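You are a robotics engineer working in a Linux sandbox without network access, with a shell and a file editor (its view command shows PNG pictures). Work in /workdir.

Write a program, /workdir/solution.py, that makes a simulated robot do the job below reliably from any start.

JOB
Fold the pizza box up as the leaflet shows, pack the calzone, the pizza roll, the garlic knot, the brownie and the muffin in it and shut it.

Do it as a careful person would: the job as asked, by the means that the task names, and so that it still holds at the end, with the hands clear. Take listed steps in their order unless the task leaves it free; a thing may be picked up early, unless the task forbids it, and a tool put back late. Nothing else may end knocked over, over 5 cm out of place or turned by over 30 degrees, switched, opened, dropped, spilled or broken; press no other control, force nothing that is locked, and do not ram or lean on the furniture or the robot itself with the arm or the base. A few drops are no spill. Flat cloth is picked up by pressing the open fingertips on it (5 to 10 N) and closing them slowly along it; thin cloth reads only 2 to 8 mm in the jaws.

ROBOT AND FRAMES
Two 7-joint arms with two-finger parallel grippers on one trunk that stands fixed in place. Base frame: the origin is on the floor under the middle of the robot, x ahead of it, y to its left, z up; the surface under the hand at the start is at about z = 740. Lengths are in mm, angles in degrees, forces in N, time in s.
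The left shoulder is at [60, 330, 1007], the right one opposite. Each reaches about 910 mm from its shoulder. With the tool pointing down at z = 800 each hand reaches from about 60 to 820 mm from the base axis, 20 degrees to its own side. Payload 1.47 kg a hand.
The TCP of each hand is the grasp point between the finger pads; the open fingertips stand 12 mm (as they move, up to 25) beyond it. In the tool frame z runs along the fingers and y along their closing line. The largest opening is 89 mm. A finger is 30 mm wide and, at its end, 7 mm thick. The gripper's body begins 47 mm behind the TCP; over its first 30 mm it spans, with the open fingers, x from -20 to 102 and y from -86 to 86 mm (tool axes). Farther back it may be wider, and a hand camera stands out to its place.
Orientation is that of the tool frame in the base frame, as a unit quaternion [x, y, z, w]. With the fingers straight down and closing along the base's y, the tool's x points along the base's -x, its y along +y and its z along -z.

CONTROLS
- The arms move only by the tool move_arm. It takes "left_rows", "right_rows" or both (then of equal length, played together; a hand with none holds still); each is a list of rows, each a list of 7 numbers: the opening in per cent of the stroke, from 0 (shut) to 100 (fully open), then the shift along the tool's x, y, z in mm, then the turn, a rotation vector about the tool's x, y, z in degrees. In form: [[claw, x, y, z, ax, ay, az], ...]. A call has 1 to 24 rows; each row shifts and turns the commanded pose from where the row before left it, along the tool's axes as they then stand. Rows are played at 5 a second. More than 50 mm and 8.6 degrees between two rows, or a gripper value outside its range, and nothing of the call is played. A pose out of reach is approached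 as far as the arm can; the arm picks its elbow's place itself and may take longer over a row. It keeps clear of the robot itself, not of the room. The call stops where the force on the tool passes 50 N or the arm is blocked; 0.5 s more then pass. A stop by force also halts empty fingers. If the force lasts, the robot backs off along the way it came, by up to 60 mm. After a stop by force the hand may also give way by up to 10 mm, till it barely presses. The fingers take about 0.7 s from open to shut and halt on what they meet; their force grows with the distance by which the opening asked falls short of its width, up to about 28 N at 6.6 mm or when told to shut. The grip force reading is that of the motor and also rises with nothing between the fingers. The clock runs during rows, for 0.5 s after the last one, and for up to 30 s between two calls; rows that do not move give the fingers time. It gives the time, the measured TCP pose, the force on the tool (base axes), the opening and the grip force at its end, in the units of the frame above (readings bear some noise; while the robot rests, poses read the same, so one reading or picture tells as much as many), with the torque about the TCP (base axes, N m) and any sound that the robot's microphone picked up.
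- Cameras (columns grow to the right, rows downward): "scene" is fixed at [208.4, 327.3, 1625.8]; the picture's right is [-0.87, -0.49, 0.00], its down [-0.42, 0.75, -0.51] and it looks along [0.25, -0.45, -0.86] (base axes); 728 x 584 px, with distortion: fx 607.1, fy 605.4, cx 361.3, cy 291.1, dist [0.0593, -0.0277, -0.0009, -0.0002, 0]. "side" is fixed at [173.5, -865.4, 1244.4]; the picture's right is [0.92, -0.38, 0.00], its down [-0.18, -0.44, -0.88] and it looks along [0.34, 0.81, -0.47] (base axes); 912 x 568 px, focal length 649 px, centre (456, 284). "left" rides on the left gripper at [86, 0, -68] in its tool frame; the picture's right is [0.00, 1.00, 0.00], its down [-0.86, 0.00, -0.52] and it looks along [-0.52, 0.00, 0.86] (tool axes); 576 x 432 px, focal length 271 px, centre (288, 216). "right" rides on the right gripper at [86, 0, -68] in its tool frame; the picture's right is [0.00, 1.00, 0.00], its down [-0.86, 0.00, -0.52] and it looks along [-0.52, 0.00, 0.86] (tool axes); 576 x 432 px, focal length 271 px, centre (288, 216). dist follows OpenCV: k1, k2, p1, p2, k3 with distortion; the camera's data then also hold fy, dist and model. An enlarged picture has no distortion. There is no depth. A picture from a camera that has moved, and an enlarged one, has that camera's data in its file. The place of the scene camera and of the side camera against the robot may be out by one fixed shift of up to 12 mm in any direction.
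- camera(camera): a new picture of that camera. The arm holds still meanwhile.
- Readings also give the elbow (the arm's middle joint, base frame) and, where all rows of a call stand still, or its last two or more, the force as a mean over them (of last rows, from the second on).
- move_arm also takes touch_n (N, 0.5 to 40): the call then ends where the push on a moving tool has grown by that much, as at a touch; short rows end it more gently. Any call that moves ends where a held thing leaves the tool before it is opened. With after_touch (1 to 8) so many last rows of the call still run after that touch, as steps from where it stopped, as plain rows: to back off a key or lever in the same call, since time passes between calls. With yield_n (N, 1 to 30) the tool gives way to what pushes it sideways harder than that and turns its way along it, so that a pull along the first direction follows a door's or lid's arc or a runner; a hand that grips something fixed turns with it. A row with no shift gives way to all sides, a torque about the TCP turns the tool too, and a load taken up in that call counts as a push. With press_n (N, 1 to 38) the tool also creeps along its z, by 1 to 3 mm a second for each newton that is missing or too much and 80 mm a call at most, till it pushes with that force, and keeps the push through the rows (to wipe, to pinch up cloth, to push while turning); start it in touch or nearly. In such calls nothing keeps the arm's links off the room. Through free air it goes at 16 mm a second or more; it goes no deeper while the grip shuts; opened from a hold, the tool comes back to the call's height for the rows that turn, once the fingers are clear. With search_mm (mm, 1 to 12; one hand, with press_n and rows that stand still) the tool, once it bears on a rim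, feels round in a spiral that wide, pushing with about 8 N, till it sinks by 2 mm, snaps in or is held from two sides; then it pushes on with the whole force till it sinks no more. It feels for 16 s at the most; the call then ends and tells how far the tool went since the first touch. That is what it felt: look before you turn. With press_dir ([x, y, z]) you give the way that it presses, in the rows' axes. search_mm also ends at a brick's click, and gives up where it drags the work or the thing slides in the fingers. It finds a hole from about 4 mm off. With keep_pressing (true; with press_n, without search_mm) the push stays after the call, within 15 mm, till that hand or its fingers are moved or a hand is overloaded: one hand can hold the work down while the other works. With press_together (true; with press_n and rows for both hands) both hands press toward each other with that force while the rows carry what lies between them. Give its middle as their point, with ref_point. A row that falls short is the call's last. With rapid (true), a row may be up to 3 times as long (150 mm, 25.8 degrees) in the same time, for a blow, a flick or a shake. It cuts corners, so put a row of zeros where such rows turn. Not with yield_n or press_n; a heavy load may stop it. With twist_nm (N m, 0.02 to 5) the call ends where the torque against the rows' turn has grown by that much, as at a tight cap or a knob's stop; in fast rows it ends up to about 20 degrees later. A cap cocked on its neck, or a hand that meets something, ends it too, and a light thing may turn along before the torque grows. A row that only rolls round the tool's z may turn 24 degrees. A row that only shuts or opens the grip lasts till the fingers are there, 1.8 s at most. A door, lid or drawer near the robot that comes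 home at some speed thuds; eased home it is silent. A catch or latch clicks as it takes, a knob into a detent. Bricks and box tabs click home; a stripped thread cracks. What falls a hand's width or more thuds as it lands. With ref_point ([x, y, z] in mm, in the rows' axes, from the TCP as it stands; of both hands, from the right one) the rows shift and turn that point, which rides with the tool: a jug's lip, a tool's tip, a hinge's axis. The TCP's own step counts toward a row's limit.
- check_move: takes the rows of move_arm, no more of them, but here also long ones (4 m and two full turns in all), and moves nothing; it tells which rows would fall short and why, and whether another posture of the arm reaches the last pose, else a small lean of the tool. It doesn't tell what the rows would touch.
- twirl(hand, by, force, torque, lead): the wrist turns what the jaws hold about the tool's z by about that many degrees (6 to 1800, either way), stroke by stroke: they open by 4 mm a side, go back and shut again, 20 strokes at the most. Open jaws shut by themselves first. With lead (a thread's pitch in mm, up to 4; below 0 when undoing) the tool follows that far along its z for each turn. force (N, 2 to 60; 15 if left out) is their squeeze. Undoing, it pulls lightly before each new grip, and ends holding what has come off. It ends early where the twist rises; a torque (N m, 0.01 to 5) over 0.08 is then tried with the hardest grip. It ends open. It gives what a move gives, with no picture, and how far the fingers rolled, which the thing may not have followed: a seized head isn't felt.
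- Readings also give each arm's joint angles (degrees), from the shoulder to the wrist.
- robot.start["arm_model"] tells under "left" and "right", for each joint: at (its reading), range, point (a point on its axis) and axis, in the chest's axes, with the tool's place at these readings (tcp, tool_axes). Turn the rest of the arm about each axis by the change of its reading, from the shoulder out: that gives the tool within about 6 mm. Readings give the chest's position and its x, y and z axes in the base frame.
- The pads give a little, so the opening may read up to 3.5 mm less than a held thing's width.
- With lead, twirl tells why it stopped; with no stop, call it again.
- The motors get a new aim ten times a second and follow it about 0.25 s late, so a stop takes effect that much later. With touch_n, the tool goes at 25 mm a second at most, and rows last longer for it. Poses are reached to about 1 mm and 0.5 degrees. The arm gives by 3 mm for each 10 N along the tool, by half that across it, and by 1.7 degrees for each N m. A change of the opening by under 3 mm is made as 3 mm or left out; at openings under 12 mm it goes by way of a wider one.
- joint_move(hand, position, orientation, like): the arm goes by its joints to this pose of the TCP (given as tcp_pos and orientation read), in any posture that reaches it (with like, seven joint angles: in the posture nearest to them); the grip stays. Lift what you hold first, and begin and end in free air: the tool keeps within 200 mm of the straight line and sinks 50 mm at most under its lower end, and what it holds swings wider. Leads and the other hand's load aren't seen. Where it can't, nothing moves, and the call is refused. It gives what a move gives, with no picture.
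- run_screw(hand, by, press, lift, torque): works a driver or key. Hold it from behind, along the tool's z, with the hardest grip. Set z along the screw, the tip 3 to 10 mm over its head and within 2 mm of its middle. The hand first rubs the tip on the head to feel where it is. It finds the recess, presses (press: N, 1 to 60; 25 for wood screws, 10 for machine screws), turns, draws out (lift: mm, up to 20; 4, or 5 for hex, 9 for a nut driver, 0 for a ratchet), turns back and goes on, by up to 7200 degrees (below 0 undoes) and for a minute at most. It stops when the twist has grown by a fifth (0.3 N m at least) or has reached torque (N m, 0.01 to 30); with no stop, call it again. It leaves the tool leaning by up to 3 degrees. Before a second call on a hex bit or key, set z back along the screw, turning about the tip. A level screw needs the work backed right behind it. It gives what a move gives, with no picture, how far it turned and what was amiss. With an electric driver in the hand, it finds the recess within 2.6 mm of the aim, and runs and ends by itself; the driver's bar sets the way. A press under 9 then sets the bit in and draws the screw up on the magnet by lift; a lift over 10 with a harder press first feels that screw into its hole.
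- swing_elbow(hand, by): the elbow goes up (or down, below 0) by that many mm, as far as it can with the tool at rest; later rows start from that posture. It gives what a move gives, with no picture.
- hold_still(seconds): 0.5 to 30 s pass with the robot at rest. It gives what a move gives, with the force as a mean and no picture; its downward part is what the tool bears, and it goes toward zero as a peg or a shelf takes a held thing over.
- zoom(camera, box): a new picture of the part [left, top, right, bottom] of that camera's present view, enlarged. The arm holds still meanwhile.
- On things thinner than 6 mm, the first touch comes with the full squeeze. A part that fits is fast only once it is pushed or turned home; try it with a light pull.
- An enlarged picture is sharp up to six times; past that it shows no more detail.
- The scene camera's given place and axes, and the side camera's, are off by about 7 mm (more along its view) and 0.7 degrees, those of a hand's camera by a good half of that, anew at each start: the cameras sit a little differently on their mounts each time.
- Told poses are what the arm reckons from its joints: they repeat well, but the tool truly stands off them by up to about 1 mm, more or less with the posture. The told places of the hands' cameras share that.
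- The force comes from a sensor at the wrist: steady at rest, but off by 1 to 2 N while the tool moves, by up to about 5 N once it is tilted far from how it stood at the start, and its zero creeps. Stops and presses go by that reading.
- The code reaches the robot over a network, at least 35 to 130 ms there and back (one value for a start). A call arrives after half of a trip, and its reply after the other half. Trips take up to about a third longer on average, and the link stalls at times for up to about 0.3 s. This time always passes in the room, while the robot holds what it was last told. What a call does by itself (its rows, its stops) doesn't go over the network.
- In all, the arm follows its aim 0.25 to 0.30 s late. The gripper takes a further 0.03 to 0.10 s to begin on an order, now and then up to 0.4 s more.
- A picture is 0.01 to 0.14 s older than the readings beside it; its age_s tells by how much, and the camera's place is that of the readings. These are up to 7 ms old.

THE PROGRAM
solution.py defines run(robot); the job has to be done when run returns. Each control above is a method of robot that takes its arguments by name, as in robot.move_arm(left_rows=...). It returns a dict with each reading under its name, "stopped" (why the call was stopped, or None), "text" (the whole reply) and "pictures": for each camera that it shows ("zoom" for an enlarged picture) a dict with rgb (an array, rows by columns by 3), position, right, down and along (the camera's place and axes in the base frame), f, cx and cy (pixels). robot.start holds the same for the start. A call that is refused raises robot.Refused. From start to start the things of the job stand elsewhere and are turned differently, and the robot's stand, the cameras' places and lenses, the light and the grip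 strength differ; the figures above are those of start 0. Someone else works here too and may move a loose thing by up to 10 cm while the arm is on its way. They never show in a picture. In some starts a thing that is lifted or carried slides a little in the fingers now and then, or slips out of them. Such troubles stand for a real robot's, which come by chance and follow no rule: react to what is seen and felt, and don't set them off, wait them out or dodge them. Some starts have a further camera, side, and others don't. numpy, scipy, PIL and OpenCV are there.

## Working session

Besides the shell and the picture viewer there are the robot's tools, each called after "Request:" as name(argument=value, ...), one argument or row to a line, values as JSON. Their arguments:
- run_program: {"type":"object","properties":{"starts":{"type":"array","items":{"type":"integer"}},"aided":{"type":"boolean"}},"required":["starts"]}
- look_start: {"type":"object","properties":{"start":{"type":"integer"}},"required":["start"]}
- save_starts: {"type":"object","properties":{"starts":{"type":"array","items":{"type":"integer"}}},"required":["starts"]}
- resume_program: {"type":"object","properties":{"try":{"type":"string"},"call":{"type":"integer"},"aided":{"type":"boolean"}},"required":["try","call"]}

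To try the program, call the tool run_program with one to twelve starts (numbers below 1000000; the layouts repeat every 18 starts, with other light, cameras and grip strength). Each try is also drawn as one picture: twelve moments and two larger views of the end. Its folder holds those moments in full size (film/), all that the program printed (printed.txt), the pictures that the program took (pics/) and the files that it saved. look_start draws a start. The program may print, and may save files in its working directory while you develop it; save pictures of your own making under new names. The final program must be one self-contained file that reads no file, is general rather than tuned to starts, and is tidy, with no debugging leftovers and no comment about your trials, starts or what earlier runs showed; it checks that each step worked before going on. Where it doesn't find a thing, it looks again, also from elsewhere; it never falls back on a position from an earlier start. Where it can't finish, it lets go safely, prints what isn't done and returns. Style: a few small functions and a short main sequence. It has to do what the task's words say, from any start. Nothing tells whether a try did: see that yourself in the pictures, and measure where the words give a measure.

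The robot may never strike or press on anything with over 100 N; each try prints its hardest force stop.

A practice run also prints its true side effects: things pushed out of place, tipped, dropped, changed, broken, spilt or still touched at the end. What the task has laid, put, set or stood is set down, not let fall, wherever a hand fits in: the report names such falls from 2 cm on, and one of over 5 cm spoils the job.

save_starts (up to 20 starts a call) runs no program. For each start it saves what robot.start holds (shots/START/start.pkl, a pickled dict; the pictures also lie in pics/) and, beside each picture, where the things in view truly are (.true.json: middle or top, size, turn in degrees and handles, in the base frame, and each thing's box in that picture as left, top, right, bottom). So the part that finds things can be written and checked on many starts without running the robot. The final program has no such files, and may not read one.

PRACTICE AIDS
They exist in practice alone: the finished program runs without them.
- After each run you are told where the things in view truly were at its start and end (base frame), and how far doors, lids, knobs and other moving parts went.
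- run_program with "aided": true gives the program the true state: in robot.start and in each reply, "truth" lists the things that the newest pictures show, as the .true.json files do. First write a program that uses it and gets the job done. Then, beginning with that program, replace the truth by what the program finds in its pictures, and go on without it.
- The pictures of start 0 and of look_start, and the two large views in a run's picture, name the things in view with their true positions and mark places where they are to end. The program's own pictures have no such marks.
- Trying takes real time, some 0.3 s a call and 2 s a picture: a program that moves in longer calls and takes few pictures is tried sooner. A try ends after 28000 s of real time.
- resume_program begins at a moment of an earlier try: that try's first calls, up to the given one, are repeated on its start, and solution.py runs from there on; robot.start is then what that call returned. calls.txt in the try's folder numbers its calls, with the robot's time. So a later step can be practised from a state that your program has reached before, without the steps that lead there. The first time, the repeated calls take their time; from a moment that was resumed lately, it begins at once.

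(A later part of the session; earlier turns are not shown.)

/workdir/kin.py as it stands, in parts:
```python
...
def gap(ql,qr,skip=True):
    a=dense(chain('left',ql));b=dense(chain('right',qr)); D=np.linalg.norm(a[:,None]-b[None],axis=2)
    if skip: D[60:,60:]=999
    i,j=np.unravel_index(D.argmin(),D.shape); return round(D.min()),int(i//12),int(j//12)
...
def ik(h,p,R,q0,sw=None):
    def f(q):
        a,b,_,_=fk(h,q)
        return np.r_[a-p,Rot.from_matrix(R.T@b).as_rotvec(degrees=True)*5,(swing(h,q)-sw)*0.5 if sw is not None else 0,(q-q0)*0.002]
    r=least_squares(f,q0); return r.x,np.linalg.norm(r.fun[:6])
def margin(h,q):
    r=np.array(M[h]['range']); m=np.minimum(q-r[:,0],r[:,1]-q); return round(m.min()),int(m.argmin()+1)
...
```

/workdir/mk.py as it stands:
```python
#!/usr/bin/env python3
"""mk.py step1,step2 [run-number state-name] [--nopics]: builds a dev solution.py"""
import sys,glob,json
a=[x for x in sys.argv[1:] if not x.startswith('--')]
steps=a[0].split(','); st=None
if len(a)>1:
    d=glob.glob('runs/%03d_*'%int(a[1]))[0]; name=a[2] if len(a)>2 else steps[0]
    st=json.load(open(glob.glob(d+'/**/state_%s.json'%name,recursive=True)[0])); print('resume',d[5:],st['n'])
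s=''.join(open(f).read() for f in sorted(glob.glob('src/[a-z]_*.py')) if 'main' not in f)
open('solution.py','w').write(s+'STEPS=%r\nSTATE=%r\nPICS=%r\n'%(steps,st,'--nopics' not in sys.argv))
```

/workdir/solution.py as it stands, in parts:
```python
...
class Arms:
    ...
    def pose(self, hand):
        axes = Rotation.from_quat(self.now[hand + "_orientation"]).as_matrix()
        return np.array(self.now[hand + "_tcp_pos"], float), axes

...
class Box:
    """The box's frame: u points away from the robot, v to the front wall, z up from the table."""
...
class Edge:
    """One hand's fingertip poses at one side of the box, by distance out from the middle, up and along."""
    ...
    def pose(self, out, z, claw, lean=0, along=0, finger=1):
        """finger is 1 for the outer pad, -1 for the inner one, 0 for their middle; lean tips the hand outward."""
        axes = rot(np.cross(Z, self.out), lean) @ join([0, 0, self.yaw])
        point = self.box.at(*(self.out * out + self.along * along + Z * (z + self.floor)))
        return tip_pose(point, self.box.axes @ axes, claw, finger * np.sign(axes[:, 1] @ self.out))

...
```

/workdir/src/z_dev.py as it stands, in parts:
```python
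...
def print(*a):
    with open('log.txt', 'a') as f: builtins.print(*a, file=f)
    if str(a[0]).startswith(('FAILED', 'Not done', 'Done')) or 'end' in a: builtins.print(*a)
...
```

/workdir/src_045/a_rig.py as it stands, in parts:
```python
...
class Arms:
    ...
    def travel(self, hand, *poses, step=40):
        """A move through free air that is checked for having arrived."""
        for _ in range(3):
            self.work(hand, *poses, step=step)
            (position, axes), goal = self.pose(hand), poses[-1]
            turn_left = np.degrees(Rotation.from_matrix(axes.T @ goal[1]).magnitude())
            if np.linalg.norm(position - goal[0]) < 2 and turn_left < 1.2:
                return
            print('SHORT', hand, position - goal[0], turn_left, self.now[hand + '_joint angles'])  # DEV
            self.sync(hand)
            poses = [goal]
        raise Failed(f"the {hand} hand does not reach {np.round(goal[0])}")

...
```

Request:
run_program(
  starts=[8,4,13,9],
  aided=true,
)

```text
start 8: the program crashed; ended at 19 s after 13 calls; force stops 0; side effects: pizza box is still touched; pizza box right side is still touched; pizza box left side is still touched; picture: runs/046_start8/film.png
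truly, at the start (base frame, mm): pizza box middle [516.0, -141.0, 741.0], turned 166.0 degrees; calzone middle [330.0, 195.0, 764.0], turned -92.0 degrees; pizza box inside top [516.0, -143.0, 743.0], turned 166.0 degrees; pizza roll middle [432.0, 194.0, 763.0], turned -92.0 degrees; garlic knot middle [534.0, 190.0, 763.0], turned -92.0 degrees; brownie middle [378.0, 124.0, 763.0], turned -92.0 degrees; muffin middle [480.0, 120.0, 766.0], turned -92.0 degrees; bread board middle [431.0, 158.0, 746.0], turned -92.0 degrees; pizza box right side middle [409.0, -115.0, 741.0], turned to 0.0 degrees (shut 90.0, open 0.0); pizza box right front ear middle [437.0, 0.0, 741.0], turned to -0.0 degrees (shut 90.0, open 0.0); pizza box front wall middle [544.0, -29.0, 741.0], turned to -0.0 degrees (shut 90.0, open 0.0); pizza box right back ear middle [381.0, -227.0, 741.0], turned to 0.0 degrees (shut 90.0, open 0.0); pizza box wall top middle [549.0, -4.0, 741.0], turned to 0.0 degrees (shut 90.0, open 0.0); pizza box back wall middle [488.0, -253.0, 741.0], turned to -0.0 degrees (shut 90.0, open 0.0); pizza box inner wall middle [555.0, 19.0, 741.0], turned to 0.0 degrees (shut 90.0, open 0.0); pizza box left side middle [623.0, -167.0, 741.0], turned to 0.0 degrees (shut 90.0, open 0.0)
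truly, at the end (base frame, mm): pizza box middle [513.0, -142.0, 741.0], turned 166.0 degrees; calzone middle [330.0, 195.0, 764.0], turned -92.0 degrees; pizza box inside top [513.0, -144.0, 743.0], turned 166.0 degrees; pizza roll middle [432.0, 194.0, 763.0], turned -92.0 degrees; garlic knot middle [534.0, 190.0, 763.0], turned -92.0 degrees; brownie middle [378.0, 124.0, 763.0], turned -92.0 degrees; muffin middle [480.0, 120.0, 766.0], turned -92.0 degrees; pizza box left side middle [620.0, -169.0, 742.0], turned to 1.8 degrees (shut 90.0, open 0.0); pizza box right side middle [406.0, -115.0, 741.0], turned to -0.0 degrees (shut 90.0, open 0.0); pizza box left back ear middle [591.0, -281.0, 742.0], turned to 0.0 degrees (shut 90.0, open 0.0); pizza box right back ear middle [378.0, -226.0, 741.0], turned to 0.0 degrees (shut 90.0, open 0.0); pizza box left front ear middle [649.0, -55.0, 742.0], turned to 0.0 degrees (shut 90.0, open 0.0); pizza box right front ear middle [435.0, 0.0, 741.0], turned to 0.0 degrees (shut 90.0, open 0.0); pizza box back wall middle [484.0, -254.0, 741.0], turned to 0.0 degrees (shut 90.0, open 0.0); pizza box front wall middle [542.0, -30.0, 741.0], turned to 0.0 degrees (shut 90.0, open 0.0); pizza box leaflet middle [768.0, -186.0, 873.0], turned -90.0 degrees
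truly, parts that move: pizza box right side turns from 90 (shut) to 0 (open) degrees: 0 at the start, 0 to 0 on the way, -0 at the end; pizza box right front ear turns from 90 (shut) to 0 (open) degrees: -0 at the start, -0 to -0 on the way, 0 at the end; pizza box front wall turns from 90 (shut) to 0 (open) degrees: -0 at the start, -0 to -0 on the way, 0 at the end; pizza box right back ear turns from 90 (shut) to 0 (open) degrees: 0 at the start, 0 to 0 on the way, 0 at the end; pizza box wall top turns from 90 (shut) to 0 (open) degrees: 0 at the start, 0 to 0 on the way, 0 at the end; pizza box back wall turns from 90 (shut) to 0 (open) degrees: -0 at the start, -0 to -0 on the way, 0 at the end; pizza box inner wall turns from 90 (shut) to 0 (open) degrees: 0 at the start, 0 to 0 on the way, 0 at the end; pizza box left side turns from 90 (shut) to 0 (open) degrees: 0 at the start, 0 to 1.8 on the way, 1.8 at the end
Traceback (most recent call last):
  File "solution.py", line 699, in run
    try: globals()[name](arms, true_box(arms)); tell(arms.robot.camera(camera='side'), 'after')
         ~~~~~~~~~~~~~~~^^^^^^^^^^^^^^^^^^^^^^
  File "solution.py", line 287, in raise_far_wall
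    pry_up(arms, edge, 89, 41, 15)
    ~~~~~~^^^^^^^^^^^^^^^^^^^^^^^^
  File "solution.py", line 240, in pry_up
    log(arms, 'arc%d r%.1f' % (angle, radius), edge, angle in (16, 32))  # DEV
    ~~~^^^^^^^^^^^^^^^^^^^^^^^^^^^^^^^^^^^^^^^^^^^^^^^^^^^^^^^^^^^^^^^^
  File "solution.py", line 670, in log
    print(tag, 'p', box.local(arms.pose(h)[0]), 'e', box.axes.T @ (arms.pose(h)[0] - arms.aim[h][0]), 'F', box.axes.T @ arms.force(h), 'w', arms.width(h), 'O', box.axes.T @ arms.force(o), 'Rel', np.round(arms.now['right_elbow']))
    ~~~~~^^^^^^^^^^^^^^^^^^^^^^^^^^^^^^^^^^^^^^^^^^^^^^^^^^^^^^^^^^^^^^^^^^^^^^^^^^^^^^^^^^^^^^^^^^^^^^^^^^^^^^^^^^^^^^^^^^^^^^^^^^^^^^^^^^^^^^^^^^^^^^^^^^^^^^^^^^^^^^^^^^^^^^^^^^^^^^^^^^^^^^^^^^^^^^^^^^^^^^^^^^^^^^^^^^^^^^^^^^^^
  File "solution.py", line 646, in print
    if str(a[0]).startswith(('FAILED', 'Not done', 'Done')) or 'end' in a: builtins.print(*a)
                                                               ^^^^^^^^^^
ValueError: The truth value of an array with more than one element is ambiguous. Use a.any() or a.all()

start 4: the program crashed; ended at 12 s after 8 calls; force stops 0; side effects: none; picture: runs/046_start4/film.png
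truly, at the start (base frame, mm): pizza box middle [351.0, -175.0, 741.0], turned -179.0 degrees; calzone middle [315.0, 192.0, 764.0], turned -89.0 degrees; pizza box inside top [351.0, -176.0, 743.0], turned -179.0 degrees; pizza roll middle [417.0, 196.0, 763.0], turned -89.0 degrees; garlic knot middle [519.0, 197.0, 763.0], turned -89.0 degrees; brownie middle [367.0, 123.0, 763.0], turned -89.0 degrees; muffin middle [469.0, 125.0, 766.0], turned -89.0 degrees; pizza box left front ear middle [459.0, -54.0, 741.0], turned to -0.0 degrees (shut 90.0, open 0.0); pizza box left side middle [462.0, -172.0, 741.0], turned to 0.0 degrees (shut 90.0, open 0.0); pizza box leaflet middle [750.0, -191.0, 873.0], turned -88.0 degrees; pizza box front wall middle [349.0, -59.0, 741.0], turned to -0.0 degrees (shut 90.0, open 0.0); pizza box wall top middle [348.0, -34.0, 741.0], turned to 0.0 degrees (shut 90.0, open 0.0); pizza box inner wall middle [348.0, -9.0, 741.0], turned to 0.0 degrees (shut 90.0, open 0.0); pizza box left back ear middle [464.0, -287.0, 741.0], turned to 0.0 degrees (shut 90.0, open 0.0); bread board middle [417.0, 160.0, 746.0], turned -89.0 degrees; dishtowel middle [677.0, 156.0, 768.0], its own corners [[634.0, 176.0, 741.0], [664.0, 237.0, 766.0], [632.0, 220.0, 768.0], [717.0, 38.0, 754.0]], 16% lying open
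truly, at the end (base frame, mm): pizza box middle [351.0, -175.0, 741.0], turned -179.0 degrees; calzone middle [315.0, 192.0, 764.0], turned -89.0 degrees; pizza box inside top [351.0, -176.0, 743.0], turned -179.0 degrees; pizza roll middle [417.0, 196.0, 763.0], turned -89.0 degrees; garlic knot middle [519.0, 197.0, 763.0], turned -89.0 degrees; brownie middle [367.0, 123.0, 763.0], turned -89.0 degrees; muffin middle [469.0, 125.0, 766.0], turned -89.0 degrees; pizza box left side middle [462.0, -172.0, 741.0], turned to 0.0 degrees (shut 90.0, open 0.0); pizza box right side middle [240.0, -177.0, 741.0], turned to 0.0 degrees (shut 90.0, open 0.0); pizza box right back ear middle [243.0, -292.0, 741.0], turned to 0.0 degrees (shut 90.0, open 0.0); pizza box left back ear middle [464.0, -287.0, 741.0], turned to 0.0 degrees (shut 90.0, open 0.0); pizza box left front ear middle [459.0, -54.0, 741.0], turned to -0.0 degrees (shut 90.0, open 0.0); pizza box right front ear middle [238.0, -59.0, 741.0], turned to -0.0 degrees (shut 90.0, open 0.0); pizza box back wall middle [354.0, -290.0, 741.0], turned to -0.0 degrees (shut 90.0, open 0.0); pizza box front wall middle [349.0, -59.0, 741.0], turned to -0.0 degrees (shut 90.0, open 0.0); pizza box wall top middle [348.0, -34.0, 741.0], turned to 0.0 degrees (shut 90.0, open 0.0)
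truly, parts that move: pizza box left front ear turns from 90 (shut) to 0 (open) degrees: -0 at the start, -0 to -0 on the way, -0 at the end; pizza box left side turns from 90 (shut) to 0 (open) degrees: 0 at the start, 0 to 0 on the way, 0 at the end; pizza box front wall turns from 90 (shut) to 0 (open) degrees: -0 at the start, -0 to -0 on the way, -0 at the end; pizza box wall top turns from 90 (shut) to 0 (open) degrees: 0 at the start, 0 to 0 on the way, 0 at the end; pizza box inner wall turns from 90 (shut) to 0 (open) degrees: 0 at the start, 0 to 0 on the way, 0 at the end; pizza box left back ear turns from 90 (shut) to 0 (open) degrees: 0 at the start, 0 to 0 on the way, 0 at the end; pizza box right front ear turns from 90 (shut) to 0 (open) degrees: -0 at the start, -0 to -0 on the way, -0 at the end; pizza box back wall turns from 90 (shut) to 0 (open) degrees: -0 at the start, -0 to -0 on the way, -0 at the end
Traceback (most recent call last):
  File "solution.py", line 699, in run
    try: globals()[name](arms, true_box(arms)); tell(arms.robot.camera(camera='side'), 'after')
         ~~~~~~~~~~~~~~~^^^^^^^^^^^^^^^^^^^^^^
  File "solution.py", line 285, in raise_far_wall
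    brace(arms, stop, 130)
    ~~~~~^^^^^^^^^^^^^^^^^
  File "solution.py", line 222, in brace
    hover(arms, edge.hand, edge.pose(out + 4, 10, 100, 1.5))
    ~~~~~^^^^^^^^^^^^^^^^^^^^^^^^^^^^^^^^^^^^^^^^^^^^^^^^^^^
  File "solution.py", line 211, in hover
    arms.travel(hand, up, (np.r_[pose[0][:2], level], *pose[1:]), pose)
    ~~~~~~~~~~~^^^^^^^^^^^^^^^^^^^^^^^^^^^^^^^^^^^^^^^^^^^^^^^^^^^^^^^^
  File "solution.py", line 129, in travel
    print('SHORT', hand, position - goal[0], turn_left, self.now[hand + '_joint angles'])  # DEV
    ~~~~~^^^^^^^^^^^^^^^^^^^^^^^^^^^^^^^^^^^^^^^^^^^^^^^^^^^^^^^^^^^^^^^^^^^^^^^^^^^^^^^^
  File "solution.py", line 646, in print
    if str(a[0]).startswith(('FAILED', 'Not done', 'Done')) or 'end' in a: builtins.print(*a)
                                                               ^^^^^^^^^^
ValueError: The truth value of an array with more than one element is ambiguous. Use a.any() or a.all()

start 13: the program crashed; ended at 20 s after 13 calls; force stops 0; side effects: pizza box is still touched; pizza box right side is still touched; pizza box left side is still touched; picture: runs/046_start13/film.png
truly, at the start (base frame, mm): pizza box middle [430.0, -129.0, 741.0], turned -161.0 degrees; calzone middle [334.0, 202.0, 764.0], turned -93.0 degrees; pizza box inside top [431.0, -131.0, 743.0], turned -161.0 degrees; pizza roll middle [436.0, 199.0, 763.0], turned -93.0 degrees; garlic knot middle [538.0, 193.0, 763.0], turned -93.0 degrees; brownie middle [381.0, 130.0, 763.0], turned -93.0 degrees; muffin middle [483.0, 124.0, 766.0], turned -93.0 degrees; bread board middle [434.0, 163.0, 746.0], turned -93.0 degrees; pizza box back wall middle [467.0, -239.0, 741.0], turned to -0.0 degrees (shut 90.0,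 open 0.0); pizza box left side middle [535.0, -94.0, 741.0], turned to 0.0 degrees (shut 90.0, open 0.0); pizza box right side middle [325.0, -164.0, 741.0], turned to 0.0 degrees (shut 90.0, open 0.0); pizza box front wall middle [393.0, -19.0, 741.0], turned to -0.0 degrees (shut 90.0, open 0.0); pizza box left back ear middle [571.0, -203.0, 741.0], turned to 0.0 degrees (shut 90.0, open 0.0); pizza box right back ear middle [362.0, -273.0, 741.0], turned to 0.0 degrees (shut 90.0, open 0.0); pizza box wall top middle [385.0, 4.0, 741.0], turned to 0.0 degrees (shut 90.0, open 0.0); dishtowel middle [677.0, 156.0, 768.0], its own corners [[634.0, 176.0, 741.0], [664.0, 237.0, 766.0], [632.0, 220.0, 768.0], [717.0, 38.0, 754.0]], 16% lying open
truly, at the end (base frame, mm): pizza box middle [427.0, -132.0, 741.0], turned -162.0 degrees; calzone middle [334.0, 202.0, 764.0], turned -93.0 degrees; pizza box inside top [427.0, -133.0, 743.0], turned -162.0 degrees; pizza roll middle [436.0, 199.0, 763.0], turned -93.0 degrees; garlic knot middle [538.0, 193.0, 763.0], turned -93.0 degrees; brownie middle [381.0, 130.0, 763.0], turned -93.0 degrees; muffin middle [483.0, 124.0, 766.0], turned -93.0 degrees; pizza box left side middle [532.0, -97.0, 742.0], turned to 1.7 degrees (shut 90.0, open 0.0); pizza box right side middle [322.0, -166.0, 741.0], turned to 0.0 degrees (shut 90.0, open 0.0); pizza box right back ear middle [358.0, -275.0, 742.0], turned to 0.0 degrees (shut 90.0, open 0.0); pizza box left front ear middle [495.0, 15.0, 742.0], turned to 0.0 degrees (shut 90.0, open 0.0); pizza box left back ear middle [567.0, -207.0, 742.0], turned to 0.0 degrees (shut 90.0, open 0.0); pizza box right front ear middle [285.0, -54.0, 741.0], turned to 0.0 degrees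 (shut 90.0, open 0.0); pizza box back wall middle [463.0, -242.0, 741.0], turned to 0.0 degrees (shut 90.0, open 0.0); pizza box front wall middle [391.0, -22.0, 742.0], turned to 0.0 degrees (shut 90.0, open 0.0); pizza box wall top middle [383.0, 2.0, 742.0], turned to -0.0 degrees (shut 90.0, open 0.0)
truly, parts that move: pizza box back wall turns from 90 (shut) to 0 (open) degrees: -0 at the start, -0 to -0 on the way, 0 at the end; pizza box left side turns from 90 (shut) to 0 (open) degrees: 0 at the start, 0 to 1.7 on the way, 1.7 at the end; pizza box right side turns from 90 (shut) to 0 (open) degrees: 0 at the start, 0 to 0 on the way, 0 at the end; pizza box front wall turns from 90 (shut) to 0 (open) degrees: -0 at the start, -0 to -0 on the way, 0 at the end; pizza box left back ear turns from 90 (shut) to 0 (open) degrees: 0 at the start, 0 to 0 on the way, 0 at the end; pizza box right back ear turns from 90 (shut) to 0 (open) degrees: 0 at the start, 0 to 0 on the way, 0 at the end; pizza box wall top turns from 90 (shut) to 0 (open) degrees: 0 at the start, 0 to 0 on the way, -0 at the end; pizza box inner wall turns from 90 (shut) to 0 (open) degrees: 0 at the start, 0 to 0 on the way, 0 at the end
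Traceback (most recent call last):
  File "solution.py", line 699, in run
    try: globals()[name](arms, true_box(arms)); tell(arms.robot.camera(camera='side'), 'after')
         ~~~~~~~~~~~~~~~^^^^^^^^^^^^^^^^^^^^^^
  File "solution.py", line 287, in raise_far_wall
    pry_up(arms, edge, 89, 41, 15)
    ~~~~~~^^^^^^^^^^^^^^^^^^^^^^^^
  File "solution.py", line 240, in pry_up
    log(arms, 'arc%d r%.1f' % (angle, radius), edge, angle in (16, 32))  # DEV
    ~~~^^^^^^^^^^^^^^^^^^^^^^^^^^^^^^^^^^^^^^^^^^^^^^^^^^^^^^^^^^^^^^^^
  File "solution.py", line 670, in log
    print(tag, 'p', box.local(arms.pose(h)[0]), 'e', box.axes.T @ (arms.pose(h)[0] - arms.aim[h][0]), 'F', box.axes.T @ arms.force(h), 'w', arms.width(h), 'O', box.axes.T @ arms.force(o), 'Rel', np.round(arms.now['right_elbow']))
    ~~~~~^^^^^^^^^^^^^^^^^^^^^^^^^^^^^^^^^^^^^^^^^^^^^^^^^^^^^^^^^^^^^^^^^^^^^^^^^^^^^^^^^^^^^^^^^^^^^^^^^^^^^^^^^^^^^^^^^^^^^^^^^^^^^^^^^^^^^^^^^^^^^^^^^^^^^^^^^^^^^^^^^^^^^^^^^^^^^^^^^^^^^^^^^^^^^^^^^^^^^^^^^^^^^^^^^^^^^^^^^^^^
  File "solution.py", line 646, in print
    if str(a[0]).startswith(('FAILED', 'Not done', 'Done')) or 'end' in a: builtins.print(*a)
                                                               ^^^^^^^^^^
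ValueError: The truth value of an array with more than one element is ambiguous. Use a.any() or a.all()

start 9: the program crashed; ended at 19 s after 13 calls; force stops 0; side effects: pizza box is still touched; pizza box right side is still touched; pizza box left side is still touched; picture: runs/046_start9/film.png
truly, at the start (base frame, mm): pizza box middle [476.0, -153.0, 741.0], turned 150.0 degrees; calzone middle [341.0, 186.0, 764.0], turned -85.0 degrees; pizza box inside top [475.0, -155.0, 743.0], turned 150.0 degrees; pizza roll middle [442.0, 198.0, 763.0], turned -85.0 degrees; garlic knot middle [543.0, 207.0, 763.0], turned -85.0 degrees; brownie middle [397.0, 122.0, 763.0], turned -85.0 degrees; muffin middle [499.0, 131.0, 766.0], turned -85.0 degrees; dishtowel middle [677.0, 156.0, 768.0], its own corners [[634.0, 176.0, 741.0], [664.0, 237.0, 766.0], [632.0, 220.0, 768.0], [717.0, 38.0, 754.0]], 16% lying open; bread board middle [445.0, 162.0, 746.0], turned -85.0 degrees; pizza box front wall middle [535.0, -53.0, 741.0], turned to -0.0 degrees (shut 90.0, open 0.0); pizza box right side middle [381.0, -97.0, 741.0], turned to 0.0 degrees (shut 90.0, open 0.0); pizza box wall top middle [548.0, -32.0, 741.0], turned to 0.0 degrees (shut 90.0, open 0.0); pizza box right front ear middle [441.0, 4.0, 741.0], turned to -0.0 degrees (shut 90.0, open 0.0); pizza box left side middle [572.0, -209.0, 741.0], turned to 0.0 degrees (shut 90.0, open 0.0); pizza box inner wall middle [560.0, -11.0, 741.0], turned to 0.0 degrees (shut 90.0, open 0.0); pizza box back wall middle [418.0, -253.0, 741.0], turned to -0.0 degrees (shut 90.0, open 0.0)
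truly, at the end (base frame, mm): pizza box middle [474.0, -153.0, 741.0], turned 149.0 degrees; calzone middle [341.0, 186.0, 764.0], turned -85.0 degrees; pizza box inside top [473.0, -154.0, 743.0], turned 149.0 degrees; pizza roll middle [442.0, 198.0, 763.0], turned -85.0 degrees; garlic knot middle [543.0, 207.0, 763.0], turned -85.0 degrees; brownie middle [397.0, 122.0, 763.0], turned -85.0 degrees; muffin middle [499.0, 131.0, 766.0], turned -85.0 degrees; pizza box left side middle [569.0, -210.0, 742.0], turned to 1.7 degrees (shut 90.0, open 0.0); pizza box right side middle [379.0, -96.0, 741.0], turned to -0.1 degrees (shut 90.0, open 0.0); pizza box right back ear middle [320.0, -195.0, 742.0], turned to 0.1 degrees (shut 90.0, open 0.0); pizza box left back ear middle [510.0, -308.0, 742.0], turned to 0.0 degrees (shut 90.0, open 0.0); pizza box left front ear middle [629.0, -108.0, 742.0], turned to 0.0 degrees (shut 90.0, open 0.0); pizza box right front ear middle [439.0, 5.0, 742.0], turned to 0.1 degrees (shut 90.0, open 0.0); pizza box back wall middle [415.0, -252.0, 741.0], turned to 0.0 degrees (shut 90.0, open 0.0); pizza box front wall middle [533.0, -53.0, 742.0], turned to 0.0 degrees (shut 90.0, open 0.0); pizza box wall top middle [546.0, -32.0, 742.0], turned to -0.0 degrees (shut 90.0, open 0.0)
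truly, parts that move: pizza box front wall turns from 90 (shut) to 0 (open) degrees: -0 at the start, -0 to -0 on the way, 0 at the end; pizza box right side turns from 90 (shut) to 0 (open) degrees: 0 at the start, -0.1 to 0 on the way, -0.1 at the end; pizza box wall top turns from 90 (shut) to 0 (open) degrees: 0 at the start, 0 to 0 on the way, -0 at the end; pizza box right front ear turns from 90 (shut) to 0 (open) degrees: -0 at the start, -0 to 0.1 on the way, 0.1 at the end; pizza box left side turns from 90 (shut) to 0 (open) degrees: 0 at the start, 0 to 1.7 on the way, 1.7 at the end; pizza box inner wall turns from 90 (shut) to 0 (open) degrees: 0 at the start, 0 to 0 on the way, 0 at the end; pizza box back wall turns from 90 (shut) to 0 (open) degrees: -0 at the start, -0 to -0 on the way, 0 at the end; pizza box left front ear turns from 90 (shut) to 0 (open) degrees: -0 at the start, -0 to -0 on the way, 0 at the end
Traceback (most recent call last):
  File "solution.py", line 699, in run
    try: globals()[name](arms, true_box(arms)); tell(arms.robot.camera(camera='side'), 'after')
         ~~~~~~~~~~~~~~~^^^^^^^^^^^^^^^^^^^^^^
  File "solution.py", line 287, in raise_far_wall
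    pry_up(arms, edge, 89, 41, 15)
    ~~~~~~^^^^^^^^^^^^^^^^^^^^^^^^
  File "solution.py", line 240, in pry_up
    log(arms, 'arc%d r%.1f' % (angle, radius), edge, angle in (16, 32))  # DEV
    ~~~^^^^^^^^^^^^^^^^^^^^^^^^^^^^^^^^^^^^^^^^^^^^^^^^^^^^^^^^^^^^^^^^
  File "solution.py", line 670, in log
    print(tag, 'p', box.local(arms.pose(h)[0]), 'e', box.axes.T @ (arms.pose(h)[0] - arms.aim[h][0]), 'F', box.axes.T @ arms.force(h), 'w', arms.width(h), 'O', box.axes.T @ arms.force(o), 'Rel', np.round(arms.now['right_elbow']))
    ~~~~~^^^^^^^^^^^^^^^^^^^^^^^^^^^^^^^^^^^^^^^^^^^^^^^^^^^^^^^^^^^^^^^^^^^^^^^^^^^^^^^^^^^^^^^^^^^^^^^^^^^^^^^^^^^^^^^^^^^^^^^^^^^^^^^^^^^^^^^^^^^^^^^^^^^^^^^^^^^^^^^^^^^^^^^^^^^^^^^^^^^^^^^^^^^^^^^^^^^^^^^^^^^^^^^^^^^^^^^^^^^^
  File "solution.py", line 646, in print
    if str(a[0]).startswith(('FAILED', 'Not done', 'Done')) or 'end' in a: builtins.print(*a)
                                                               ^^^^^^^^^^
ValueError: The truth value of an array with more than one element is ambiguous. Use a.any() or a.all()
```

```bash
cd /workdir && sed -i "s/ or 'end' in a: builtins/ or str(a[1:2]) == \"('end',)\": builtins/" src/z_dev.py && cat runs/046_start4/log.txt; cat runs/046_start8/log.txt | tail -2; python3 - <<'E'
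exec(open('solution.py').read())
import kin
for c,y in (((351,-175),1),((374,-173),-9),((364,-138),-15),((379,-92),2),((397,-127),-15),((430,-155),-5)):
  box=Box(c,y)
  for along in (0,60):
    L=Edge(box,'left',-X).pose(134,10,100,1.5,along);R=Edge(box,'right',X).pose(136,0,60,5)
    qr=np.array([-48.9,71.1,81.6,118.0,-76.6,74.1,156.1]); ql=np.array([70,0,0,110,0,70,-20.])
    ql,el=kin.ik('left',L[0],L[1],ql,0); qr,er=kin.ik('right',R[0],R[1],qr,60)
    builtins.print(c,along,ql,round(el),qr,round(er),kin.gap(ql,qr,True),kin.margin('left',ql),kin.margin('right',qr))
E
```

```text
== ready call 0 t 0.0
    after ([351.0, -175.0, 741.0], -179.0, 0) 
        bw[   1 -115    1] llw[ 102 -228    1]
== raise_far_wall call 4 t 5.7
SHORT left [ 0.4 -1.9  0.9] 0.12449503346392705 [66.7, 31.0, 2.3, 110.8, -4.3, 37.8, -17.1]
== raise_far_wall call 4 t 6.3
arc0 r32.2 p [102.7  -2.5  25.6] e [ 6.1 -2.5  1.1] F [10.6  0.4 -0.2] w 54.8 O [-6.   1.  10.9] Rel [ 314. -428. 1127.]
(351, -175) 0 [ 69.  31.  -0. 111.  -2.  37. -18.] 0 [-53.  62.  79. 127. -68.  67. 334.] 0 (208, 4, 3) (70, 4) (-159, 7)
(351, -175) 60 [ 66.  23.  -0. 125.  -3.  32. -21.] 0 [-53.  62.  79. 127. -68.  67. 334.] 0 (233, 4, 4) (56, 4) (-159, 7)
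(374, -173) 0 [ 66.  30.  -0. 113.  -2.  36. -32.] 0 [-54.  62.  78. 124. -67.  67. -20.] 0 (216, 4, 3) (68, 4) (56, 2)
(374, -173) 60 [ 62.  23.  -0. 125.  -2.  31. -35.] 0 [-54.  62.  78. 124. -67.  67. -20.] 0 (236, 5, 4) (56, 4) (56, 2)
(364, -138) 0 [ 64.  23.  -0. 124.  -2.  32. -39.] 0 [-52.  62.  78. 125. -67.  66. -11.] 0 (225, 5, 4) (57, 4) (56, 2)
(364, -138) 60 [ 59.  17.  -0. 134.  -2.  28. -44.] 0 [-52.  62.  78. 125. -67.  66. -11.] 0 (236, 4, 5) (47, 4) (56, 2)
(379, -92) 0 [ 62.  22.  -0. 126.  -3.  31. -24.] 0 [-35.  64.  75. 113. -65.  69. 337.] 0 (212, 4, 3) (55, 4) (-162, 7)
(379, -92) 60 [ 58.  15.  -0. 138.  -3.  27. -27.] 0 [-35.  64.  75. 113. -65.  69. 337.] 0 (235, 5, 4) (43, 4) (-162, 7)
(397, -127) 0 [ 60.  24.  -0. 123.  -2.  32. -43.] 0 [-46.  63.  76. 118. -66.  67. -13.] 0 (224, 5, 4) (58, 4) (55, 2)
(397, -127) 60 [ 55.  19.  -0. 132.  -2.  28. -48.] 0 [-46.  63.  76. 118. -66.  67. -13.] 0 (236, 4, 5) (49, 4) (55, 2)
(430, -155) 0 [ 60.  32.  -0. 109.  -2.  38. -34.] 0 [-42.  64.  74. 110. -65.  70. -27.] 0 (206, 4, 3) (72, 4) (54, 2)
(430, -155) 60 [ 56.  25.  -0. 121.  -2.  33. -37.] 0 [-42.  64.  74. 110. -65.  70. -27.] 0 (232, 4, 4) (60, 4) (54, 2)
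```

```bash
cd /workdir && sed -i 's/np.linalg.norm(position - goal\[0\]) < 2 and turn_left < 1.2/np.linalg.norm(position - goal[0]) < 3.5 and turn_left < 1.5/' src/a_rig.py && ./mk.py ready,raise_far_wall,raise_near_wall,fold_back_ears,fold_front_ears,raise_front_wall,roll_front_wall,raise_back_wall,fold_far_wing,fold_near_wing,fold_flap,pack,tuck_flap,guide_wings,press_lid --nopics
```

```text
(no output)
```

Request:
run_program(
  starts=[8,4,13],
  aided=true,
)

```text
start 8: the program ran to its end; ended at 77 s after 47 calls; force stops 0; side effects: pizza box left side is still touched; picture: runs/047_start8/film.png
truly, at the start (base frame, mm): pizza box middle [516.0, -141.0, 741.0], turned 166.0 degrees; calzone middle [330.0, 195.0, 764.0], turned -92.0 degrees; pizza box inside top [516.0, -143.0, 743.0], turned 166.0 degrees; pizza roll middle [432.0, 194.0, 763.0], turned -92.0 degrees; garlic knot middle [534.0, 190.0, 763.0], turned -92.0 degrees; brownie middle [378.0, 124.0, 763.0], turned -92.0 degrees; muffin middle [480.0, 120.0, 766.0], turned -92.0 degrees; bread board middle [431.0, 158.0, 746.0], turned -92.0 degrees; pizza box right side middle [409.0, -115.0, 741.0], turned to 0.0 degrees (shut 90.0, open 0.0); pizza box right front ear middle [437.0, 0.0, 741.0], turned to -0.0 degrees (shut 90.0, open 0.0); pizza box front wall middle [544.0, -29.0, 741.0], turned to -0.0 degrees (shut 90.0, open 0.0); pizza box right back ear middle [381.0, -227.0, 741.0], turned to 0.0 degrees (shut 90.0, open 0.0); pizza box wall top middle [549.0, -4.0, 741.0], turned to 0.0 degrees (shut 90.0, open 0.0); pizza box back wall middle [488.0, -253.0, 741.0], turned to -0.0 degrees (shut 90.0, open 0.0); pizza box inner wall middle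 [555.0, 19.0, 741.0], turned to 0.0 degrees (shut 90.0, open 0.0); pizza box left side middle [623.0, -167.0, 741.0], turned to 0.0 degrees (shut 90.0, open 0.0)
truly, at the end (base frame, mm): pizza box middle [435.0, -156.0, 742.0], turned 174.0 degrees; calzone middle [330.0, 195.0, 764.0], turned -92.0 degrees; pizza box inside top [435.0, -158.0, 743.0], turned 174.0 degrees; pizza roll middle [432.0, 194.0, 763.0], turned -92.0 degrees; garlic knot middle [534.0, 190.0, 763.0], turned -92.0 degrees; brownie middle [378.0, 124.0, 763.0], turned -92.0 degrees; muffin middle [480.0, 120.0, 766.0], turned -92.0 degrees; pizza box left side middle [524.0, -165.0, 763.0], turned to 89.8 degrees (shut 90.0, open 0.0); pizza box right side middle [325.0, -145.0, 742.0], turned to 0.0 degrees (shut 90.0, open 0.0); pizza box left back ear middle [513.0, -280.0, 763.0], turned to -1.3 degrees (shut 90.0, open 0.0); pizza box right back ear middle [314.0, -260.0, 742.0], turned to 0.1 degrees (shut 90.0, open 0.0); pizza box left front ear middle [536.0, -48.0, 763.0], turned to -1.3 degrees (shut 90.0, open 0.0); pizza box right front ear middle [337.0, -28.0, 742.0], turned to 0.2 degrees (shut 90.0, open 0.0); pizza box back wall middle [423.0, -271.0, 742.0], turned to -0.0 degrees (shut 90.0, open 0.0); pizza box front wall middle [447.0, -41.0, 742.0], turned to 0.2 degrees (shut 90.0, open 0.0); pizza box wall top middle [449.0, -16.0, 742.0], turned to -0.0 degrees (shut 90.0, open 0.0)
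truly, parts that move: pizza box right side turns from 90 (shut) to 0 (open) degrees: 0 at the start, 0 to 0.6 on the way, 0 at the end; pizza box right front ear turns from 90 (shut) to 0 (open) degrees: -0 at the start, -0 to 0.2 on the way, 0.2 at the end; pizza box front wall turns from 90 (shut) to 0 (open) degrees: -0 at the start, -0 to 0.2 on the way, 0.2 at the end; pizza box right back ear turns from 90 (shut) to 0 (open) degrees: 0 at the start, 0 to 0.1 on the way, 0.1 at the end; pizza box wall top turns from 90 (shut) to 0 (open) degrees: 0 at the start, 0 to 0 on the way, -0 at the end; pizza box back wall turns from 90 (shut) to 0 (open) degrees: -0 at the start, -0.1 to 0.2 on the way, -0 at the end; pizza box inner wall turns from 90 (shut) to 0 (open) degrees: 0 at the start, 0 to 0 on the way, -0 at the end; pizza box left side turns from 90 (shut) to 0 (open) degrees: 0 at the start, 0 to 135.3 on the way, 89.8 at the end
FAILED the near wall did not come up

start 4: the program ran to its end; ended at 71 s after 47 calls; force stops 0; side effects: pizza box left side is still touched; picture: runs/047_start4/film.png
truly, at the start (base frame, mm): pizza box middle [351.0, -175.0, 741.0], turned -179.0 degrees; calzone middle [315.0, 192.0, 764.0], turned -89.0 degrees; pizza box inside top [351.0, -176.0, 743.0], turned -179.0 degrees; pizza roll middle [417.0, 196.0, 763.0], turned -89.0 degrees; garlic knot middle [519.0, 197.0, 763.0], turned -89.0 degrees; brownie middle [367.0, 123.0, 763.0], turned -89.0 degrees; muffin middle [469.0, 125.0, 766.0], turned -89.0 degrees; pizza box left front ear middle [459.0, -54.0, 741.0], turned to -0.0 degrees (shut 90.0, open 0.0); pizza box left side middle [462.0, -172.0, 741.0], turned to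 0.0 degrees (shut 90.0, open 0.0); pizza box leaflet middle [750.0, -191.0, 873.0], turned -88.0 degrees; pizza box front wall middle [349.0, -59.0, 741.0], turned to -0.0 degrees (shut 90.0, open 0.0); pizza box wall top middle [348.0, -34.0, 741.0], turned to 0.0 degrees (shut 90.0, open 0.0); pizza box inner wall middle [348.0, -9.0, 741.0], turned to 0.0 degrees (shut 90.0, open 0.0); pizza box left back ear middle [464.0, -287.0, 741.0], turned to 0.0 degrees (shut 90.0, open 0.0); bread board middle [417.0, 160.0, 746.0], turned -89.0 degrees; dishtowel middle [677.0, 156.0, 768.0], its own corners [[634.0, 176.0, 741.0], [664.0, 237.0, 766.0], [632.0, 220.0, 768.0], [717.0, 38.0, 754.0]], 16% lying open
truly, at the end (base frame, mm): pizza box middle [430.0, -159.0, 742.0], turned 175.0 degrees; calzone middle [315.0, 192.0, 764.0], turned -89.0 degrees; pizza box inside top [429.0, -161.0, 743.0], turned 175.0 degrees; pizza roll middle [417.0, 196.0, 763.0], turned -89.0 degrees; garlic knot middle [519.0, 197.0, 763.0], turned -89.0 degrees; brownie middle [367.0, 123.0, 763.0], turned -89.0 degrees; muffin middle [469.0, 125.0, 766.0], turned -89.0 degrees; pizza box left side middle [518.0, -167.0, 763.0], turned to 89.6 degrees (shut 90.0, open 0.0); pizza box right side middle [319.0, -149.0, 743.0], turned to 3.0 degrees (shut 90.0, open 0.0); pizza box left back ear middle [508.0, -281.0, 763.0], turned to -0.4 degrees (shut 90.0, open 0.0); pizza box left front ear middle [529.0, -49.0, 763.0], turned to -0.4 degrees (shut 90.0, open 0.0); pizza box right back ear middle [310.0, -264.0, 743.0], turned to 0.1 degrees (shut 90.0, open 0.0); pizza box right front ear middle [330.0, -32.0, 743.0], turned to 0.1 degrees (shut 90.0, open 0.0); pizza box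 front wall middle [440.0, -44.0, 742.0], turned to 0.1 degrees (shut 90.0, open 0.0); pizza box back wall middle [419.0, -274.0, 742.0], turned to 0.0 degrees (shut 90.0, open 0.0); pizza box wall top middle [442.0, -19.0, 742.0], turned to -0.0 degrees (shut 90.0, open 0.0)
truly, parts that move: pizza box left front ear turns from 90 (shut) to 0 (open) degrees: -0 at the start, -0.4 to -0 on the way, -0.4 at the end; pizza box left side turns from 90 (shut) to 0 (open) degrees: 0 at the start, 0 to 134.3 on the way, 89.6 at the end; pizza box front wall turns from 90 (shut) to 0 (open) degrees: -0 at the start, -0 to 0.1 on the way, 0.1 at the end; pizza box wall top turns from 90 (shut) to 0 (open) degrees: 0 at the start, 0 to 0 on the way, -0 at the end; pizza box inner wall turns from 90 (shut) to 0 (open) degrees: 0 at the start, 0 to 0 on the way, 0 at the end; pizza box left back ear turns from 90 (shut) to 0 (open) degrees: 0 at the start, -0.4 to 0 on the way, -0.4 at the end; pizza box right front ear turns from 90 (shut) to 0 (open) degrees: -0 at the start, -0 to 0.1 on the way, 0.1 at the end; pizza box back wall turns from 90 (shut) to 0 (open) degrees: -0 at the start, -0 to 0.4 on the way, 0 at the end
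FAILED the near wall did not come up

start 13: the program ran to its end; ended at 190 s after 106 calls; force stops 0; side effects: pizza box is still touched; pizza box inner is still touched; picture: runs/047_start13/film.png
truly, at the start (base frame, mm): pizza box middle [430.0, -129.0, 741.0], turned -161.0 degrees; calzone middle [334.0, 202.0, 764.0], turned -93.0 degrees; pizza box inside top [431.0, -131.0, 743.0], turned -161.0 degrees; pizza roll middle [436.0, 199.0, 763.0], turned -93.0 degrees; garlic knot middle [538.0, 193.0, 763.0], turned -93.0 degrees; brownie middle [381.0, 130.0, 763.0], turned -93.0 degrees; muffin middle [483.0, 124.0, 766.0], turned -93.0 degrees; bread board middle [434.0, 163.0, 746.0], turned -93.0 degrees; pizza box back wall middle [467.0, -239.0, 741.0], turned to -0.0 degrees (shut 90.0, open 0.0); pizza box left side middle [535.0, -94.0, 741.0], turned to 0.0 degrees (shut 90.0, open 0.0); pizza box right side middle [325.0, -164.0, 741.0], turned to 0.0 degrees (shut 90.0, open 0.0); pizza box front wall middle [393.0, -19.0, 741.0], turned to -0.0 degrees (shut 90.0, open 0.0); pizza box left back ear middle [571.0, -203.0, 741.0], turned to 0.0 degrees (shut 90.0, open 0.0); pizza box right back ear middle [362.0, -273.0, 741.0], turned to 0.0 degrees (shut 90.0, open 0.0); pizza box wall top middle [385.0, 4.0, 741.0], turned to 0.0 degrees (shut 90.0, open 0.0); dishtowel middle [677.0, 156.0, 768.0], its own corners [[634.0, 176.0, 741.0], [664.0, 237.0, 766.0], [632.0, 220.0, 768.0], [717.0, 38.0, 754.0]], 16% lying open
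truly, at the end (base frame, mm): pizza box middle [431.0, -156.0, 741.0], turned 175.0 degrees; calzone middle [334.0, 202.0, 764.0], turned -93.0 degrees; pizza box inside top [431.0, -158.0, 743.0], turned 175.0 degrees; pizza roll middle [436.0, 199.0, 763.0], turned -93.0 degrees; garlic knot middle [538.0, 193.0, 763.0], turned -93.0 degrees; brownie middle [381.0, 130.0, 763.0], turned -93.0 degrees; muffin middle [483.0, 124.0, 766.0], turned -93.0 degrees; pizza box inner wall middle [438.0, -79.0, 783.0], turned to 38.6 degrees (shut 90.0, open 0.0); pizza box wall top middle [440.0, -56.0, 785.0], turned to 75.4 degrees (shut 90.0, open 0.0); pizza box front wall middle [440.0, -57.0, 763.0], turned to 76.6 degrees (shut 90.0, open 0.0); pizza box back wall middle [420.0, -271.0, 742.0], turned to 0.2 degrees (shut 90.0, open 0.0); pizza box left front ear middle [501.0, -80.0, 762.0], turned to 109.1 degrees (shut 90.0, open 0.0); pizza box right back ear middle [358.0, -244.0, 763.0], turned to 81.2 degrees (shut 90.0, open 0.0); pizza box left back ear middle [486.0, -256.0, 762.0], turned to 80.9 degrees (shut 90.0, open 0.0); pizza box right front ear middle [377.0, -62.0, 763.0], turned to 95.0 degrees (shut 90.0, open 0.0); pizza box right side middle [342.0, -148.0, 763.0], turned to 89.5 degrees (shut 90.0, open 0.0)
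truly, parts that move: pizza box back wall turns from 90 (shut) to 0 (open) degrees: -0 at the start, -0 to 0.4 on the way, 0.2 at the end; pizza box left side turns from 90 (shut) to 0 (open) degrees: 0 at the start, 0 to 134.7 on the way, 77.6 at the end; pizza box right side turns from 90 (shut) to 0 (open) degrees: 0 at the start, 0 to 140.3 on the way, 89.5 at the end; pizza box front wall turns from 90 (shut) to 0 (open) degrees: -0 at the start, -0.1 to 79.1 on the way, 76.6 at the end; pizza box left back ear turns from 90 (shut) to 0 (open) degrees: 0 at the start, -1 to 157.7 on the way, 80.9 at the end; pizza box right back ear turns from 90 (shut) to 0 (open) degrees: 0 at the start, -9.2 to 157.7 on the way, 81.2 at the end; pizza box wall top turns from 90 (shut) to 0 (open) degrees: 0 at the start, 0 to 91.2 on the way, 75.4 at the end; pizza box inner wall turns from 90 (shut) to 0 (open) degrees: 0 at the start, -1.1 to 43.9 on the way, 38.6 at the end
FAILED the left hand was stopped: stopped in row 3 (left hand): the arm was blocked; the commanded pose is now the measured one
```

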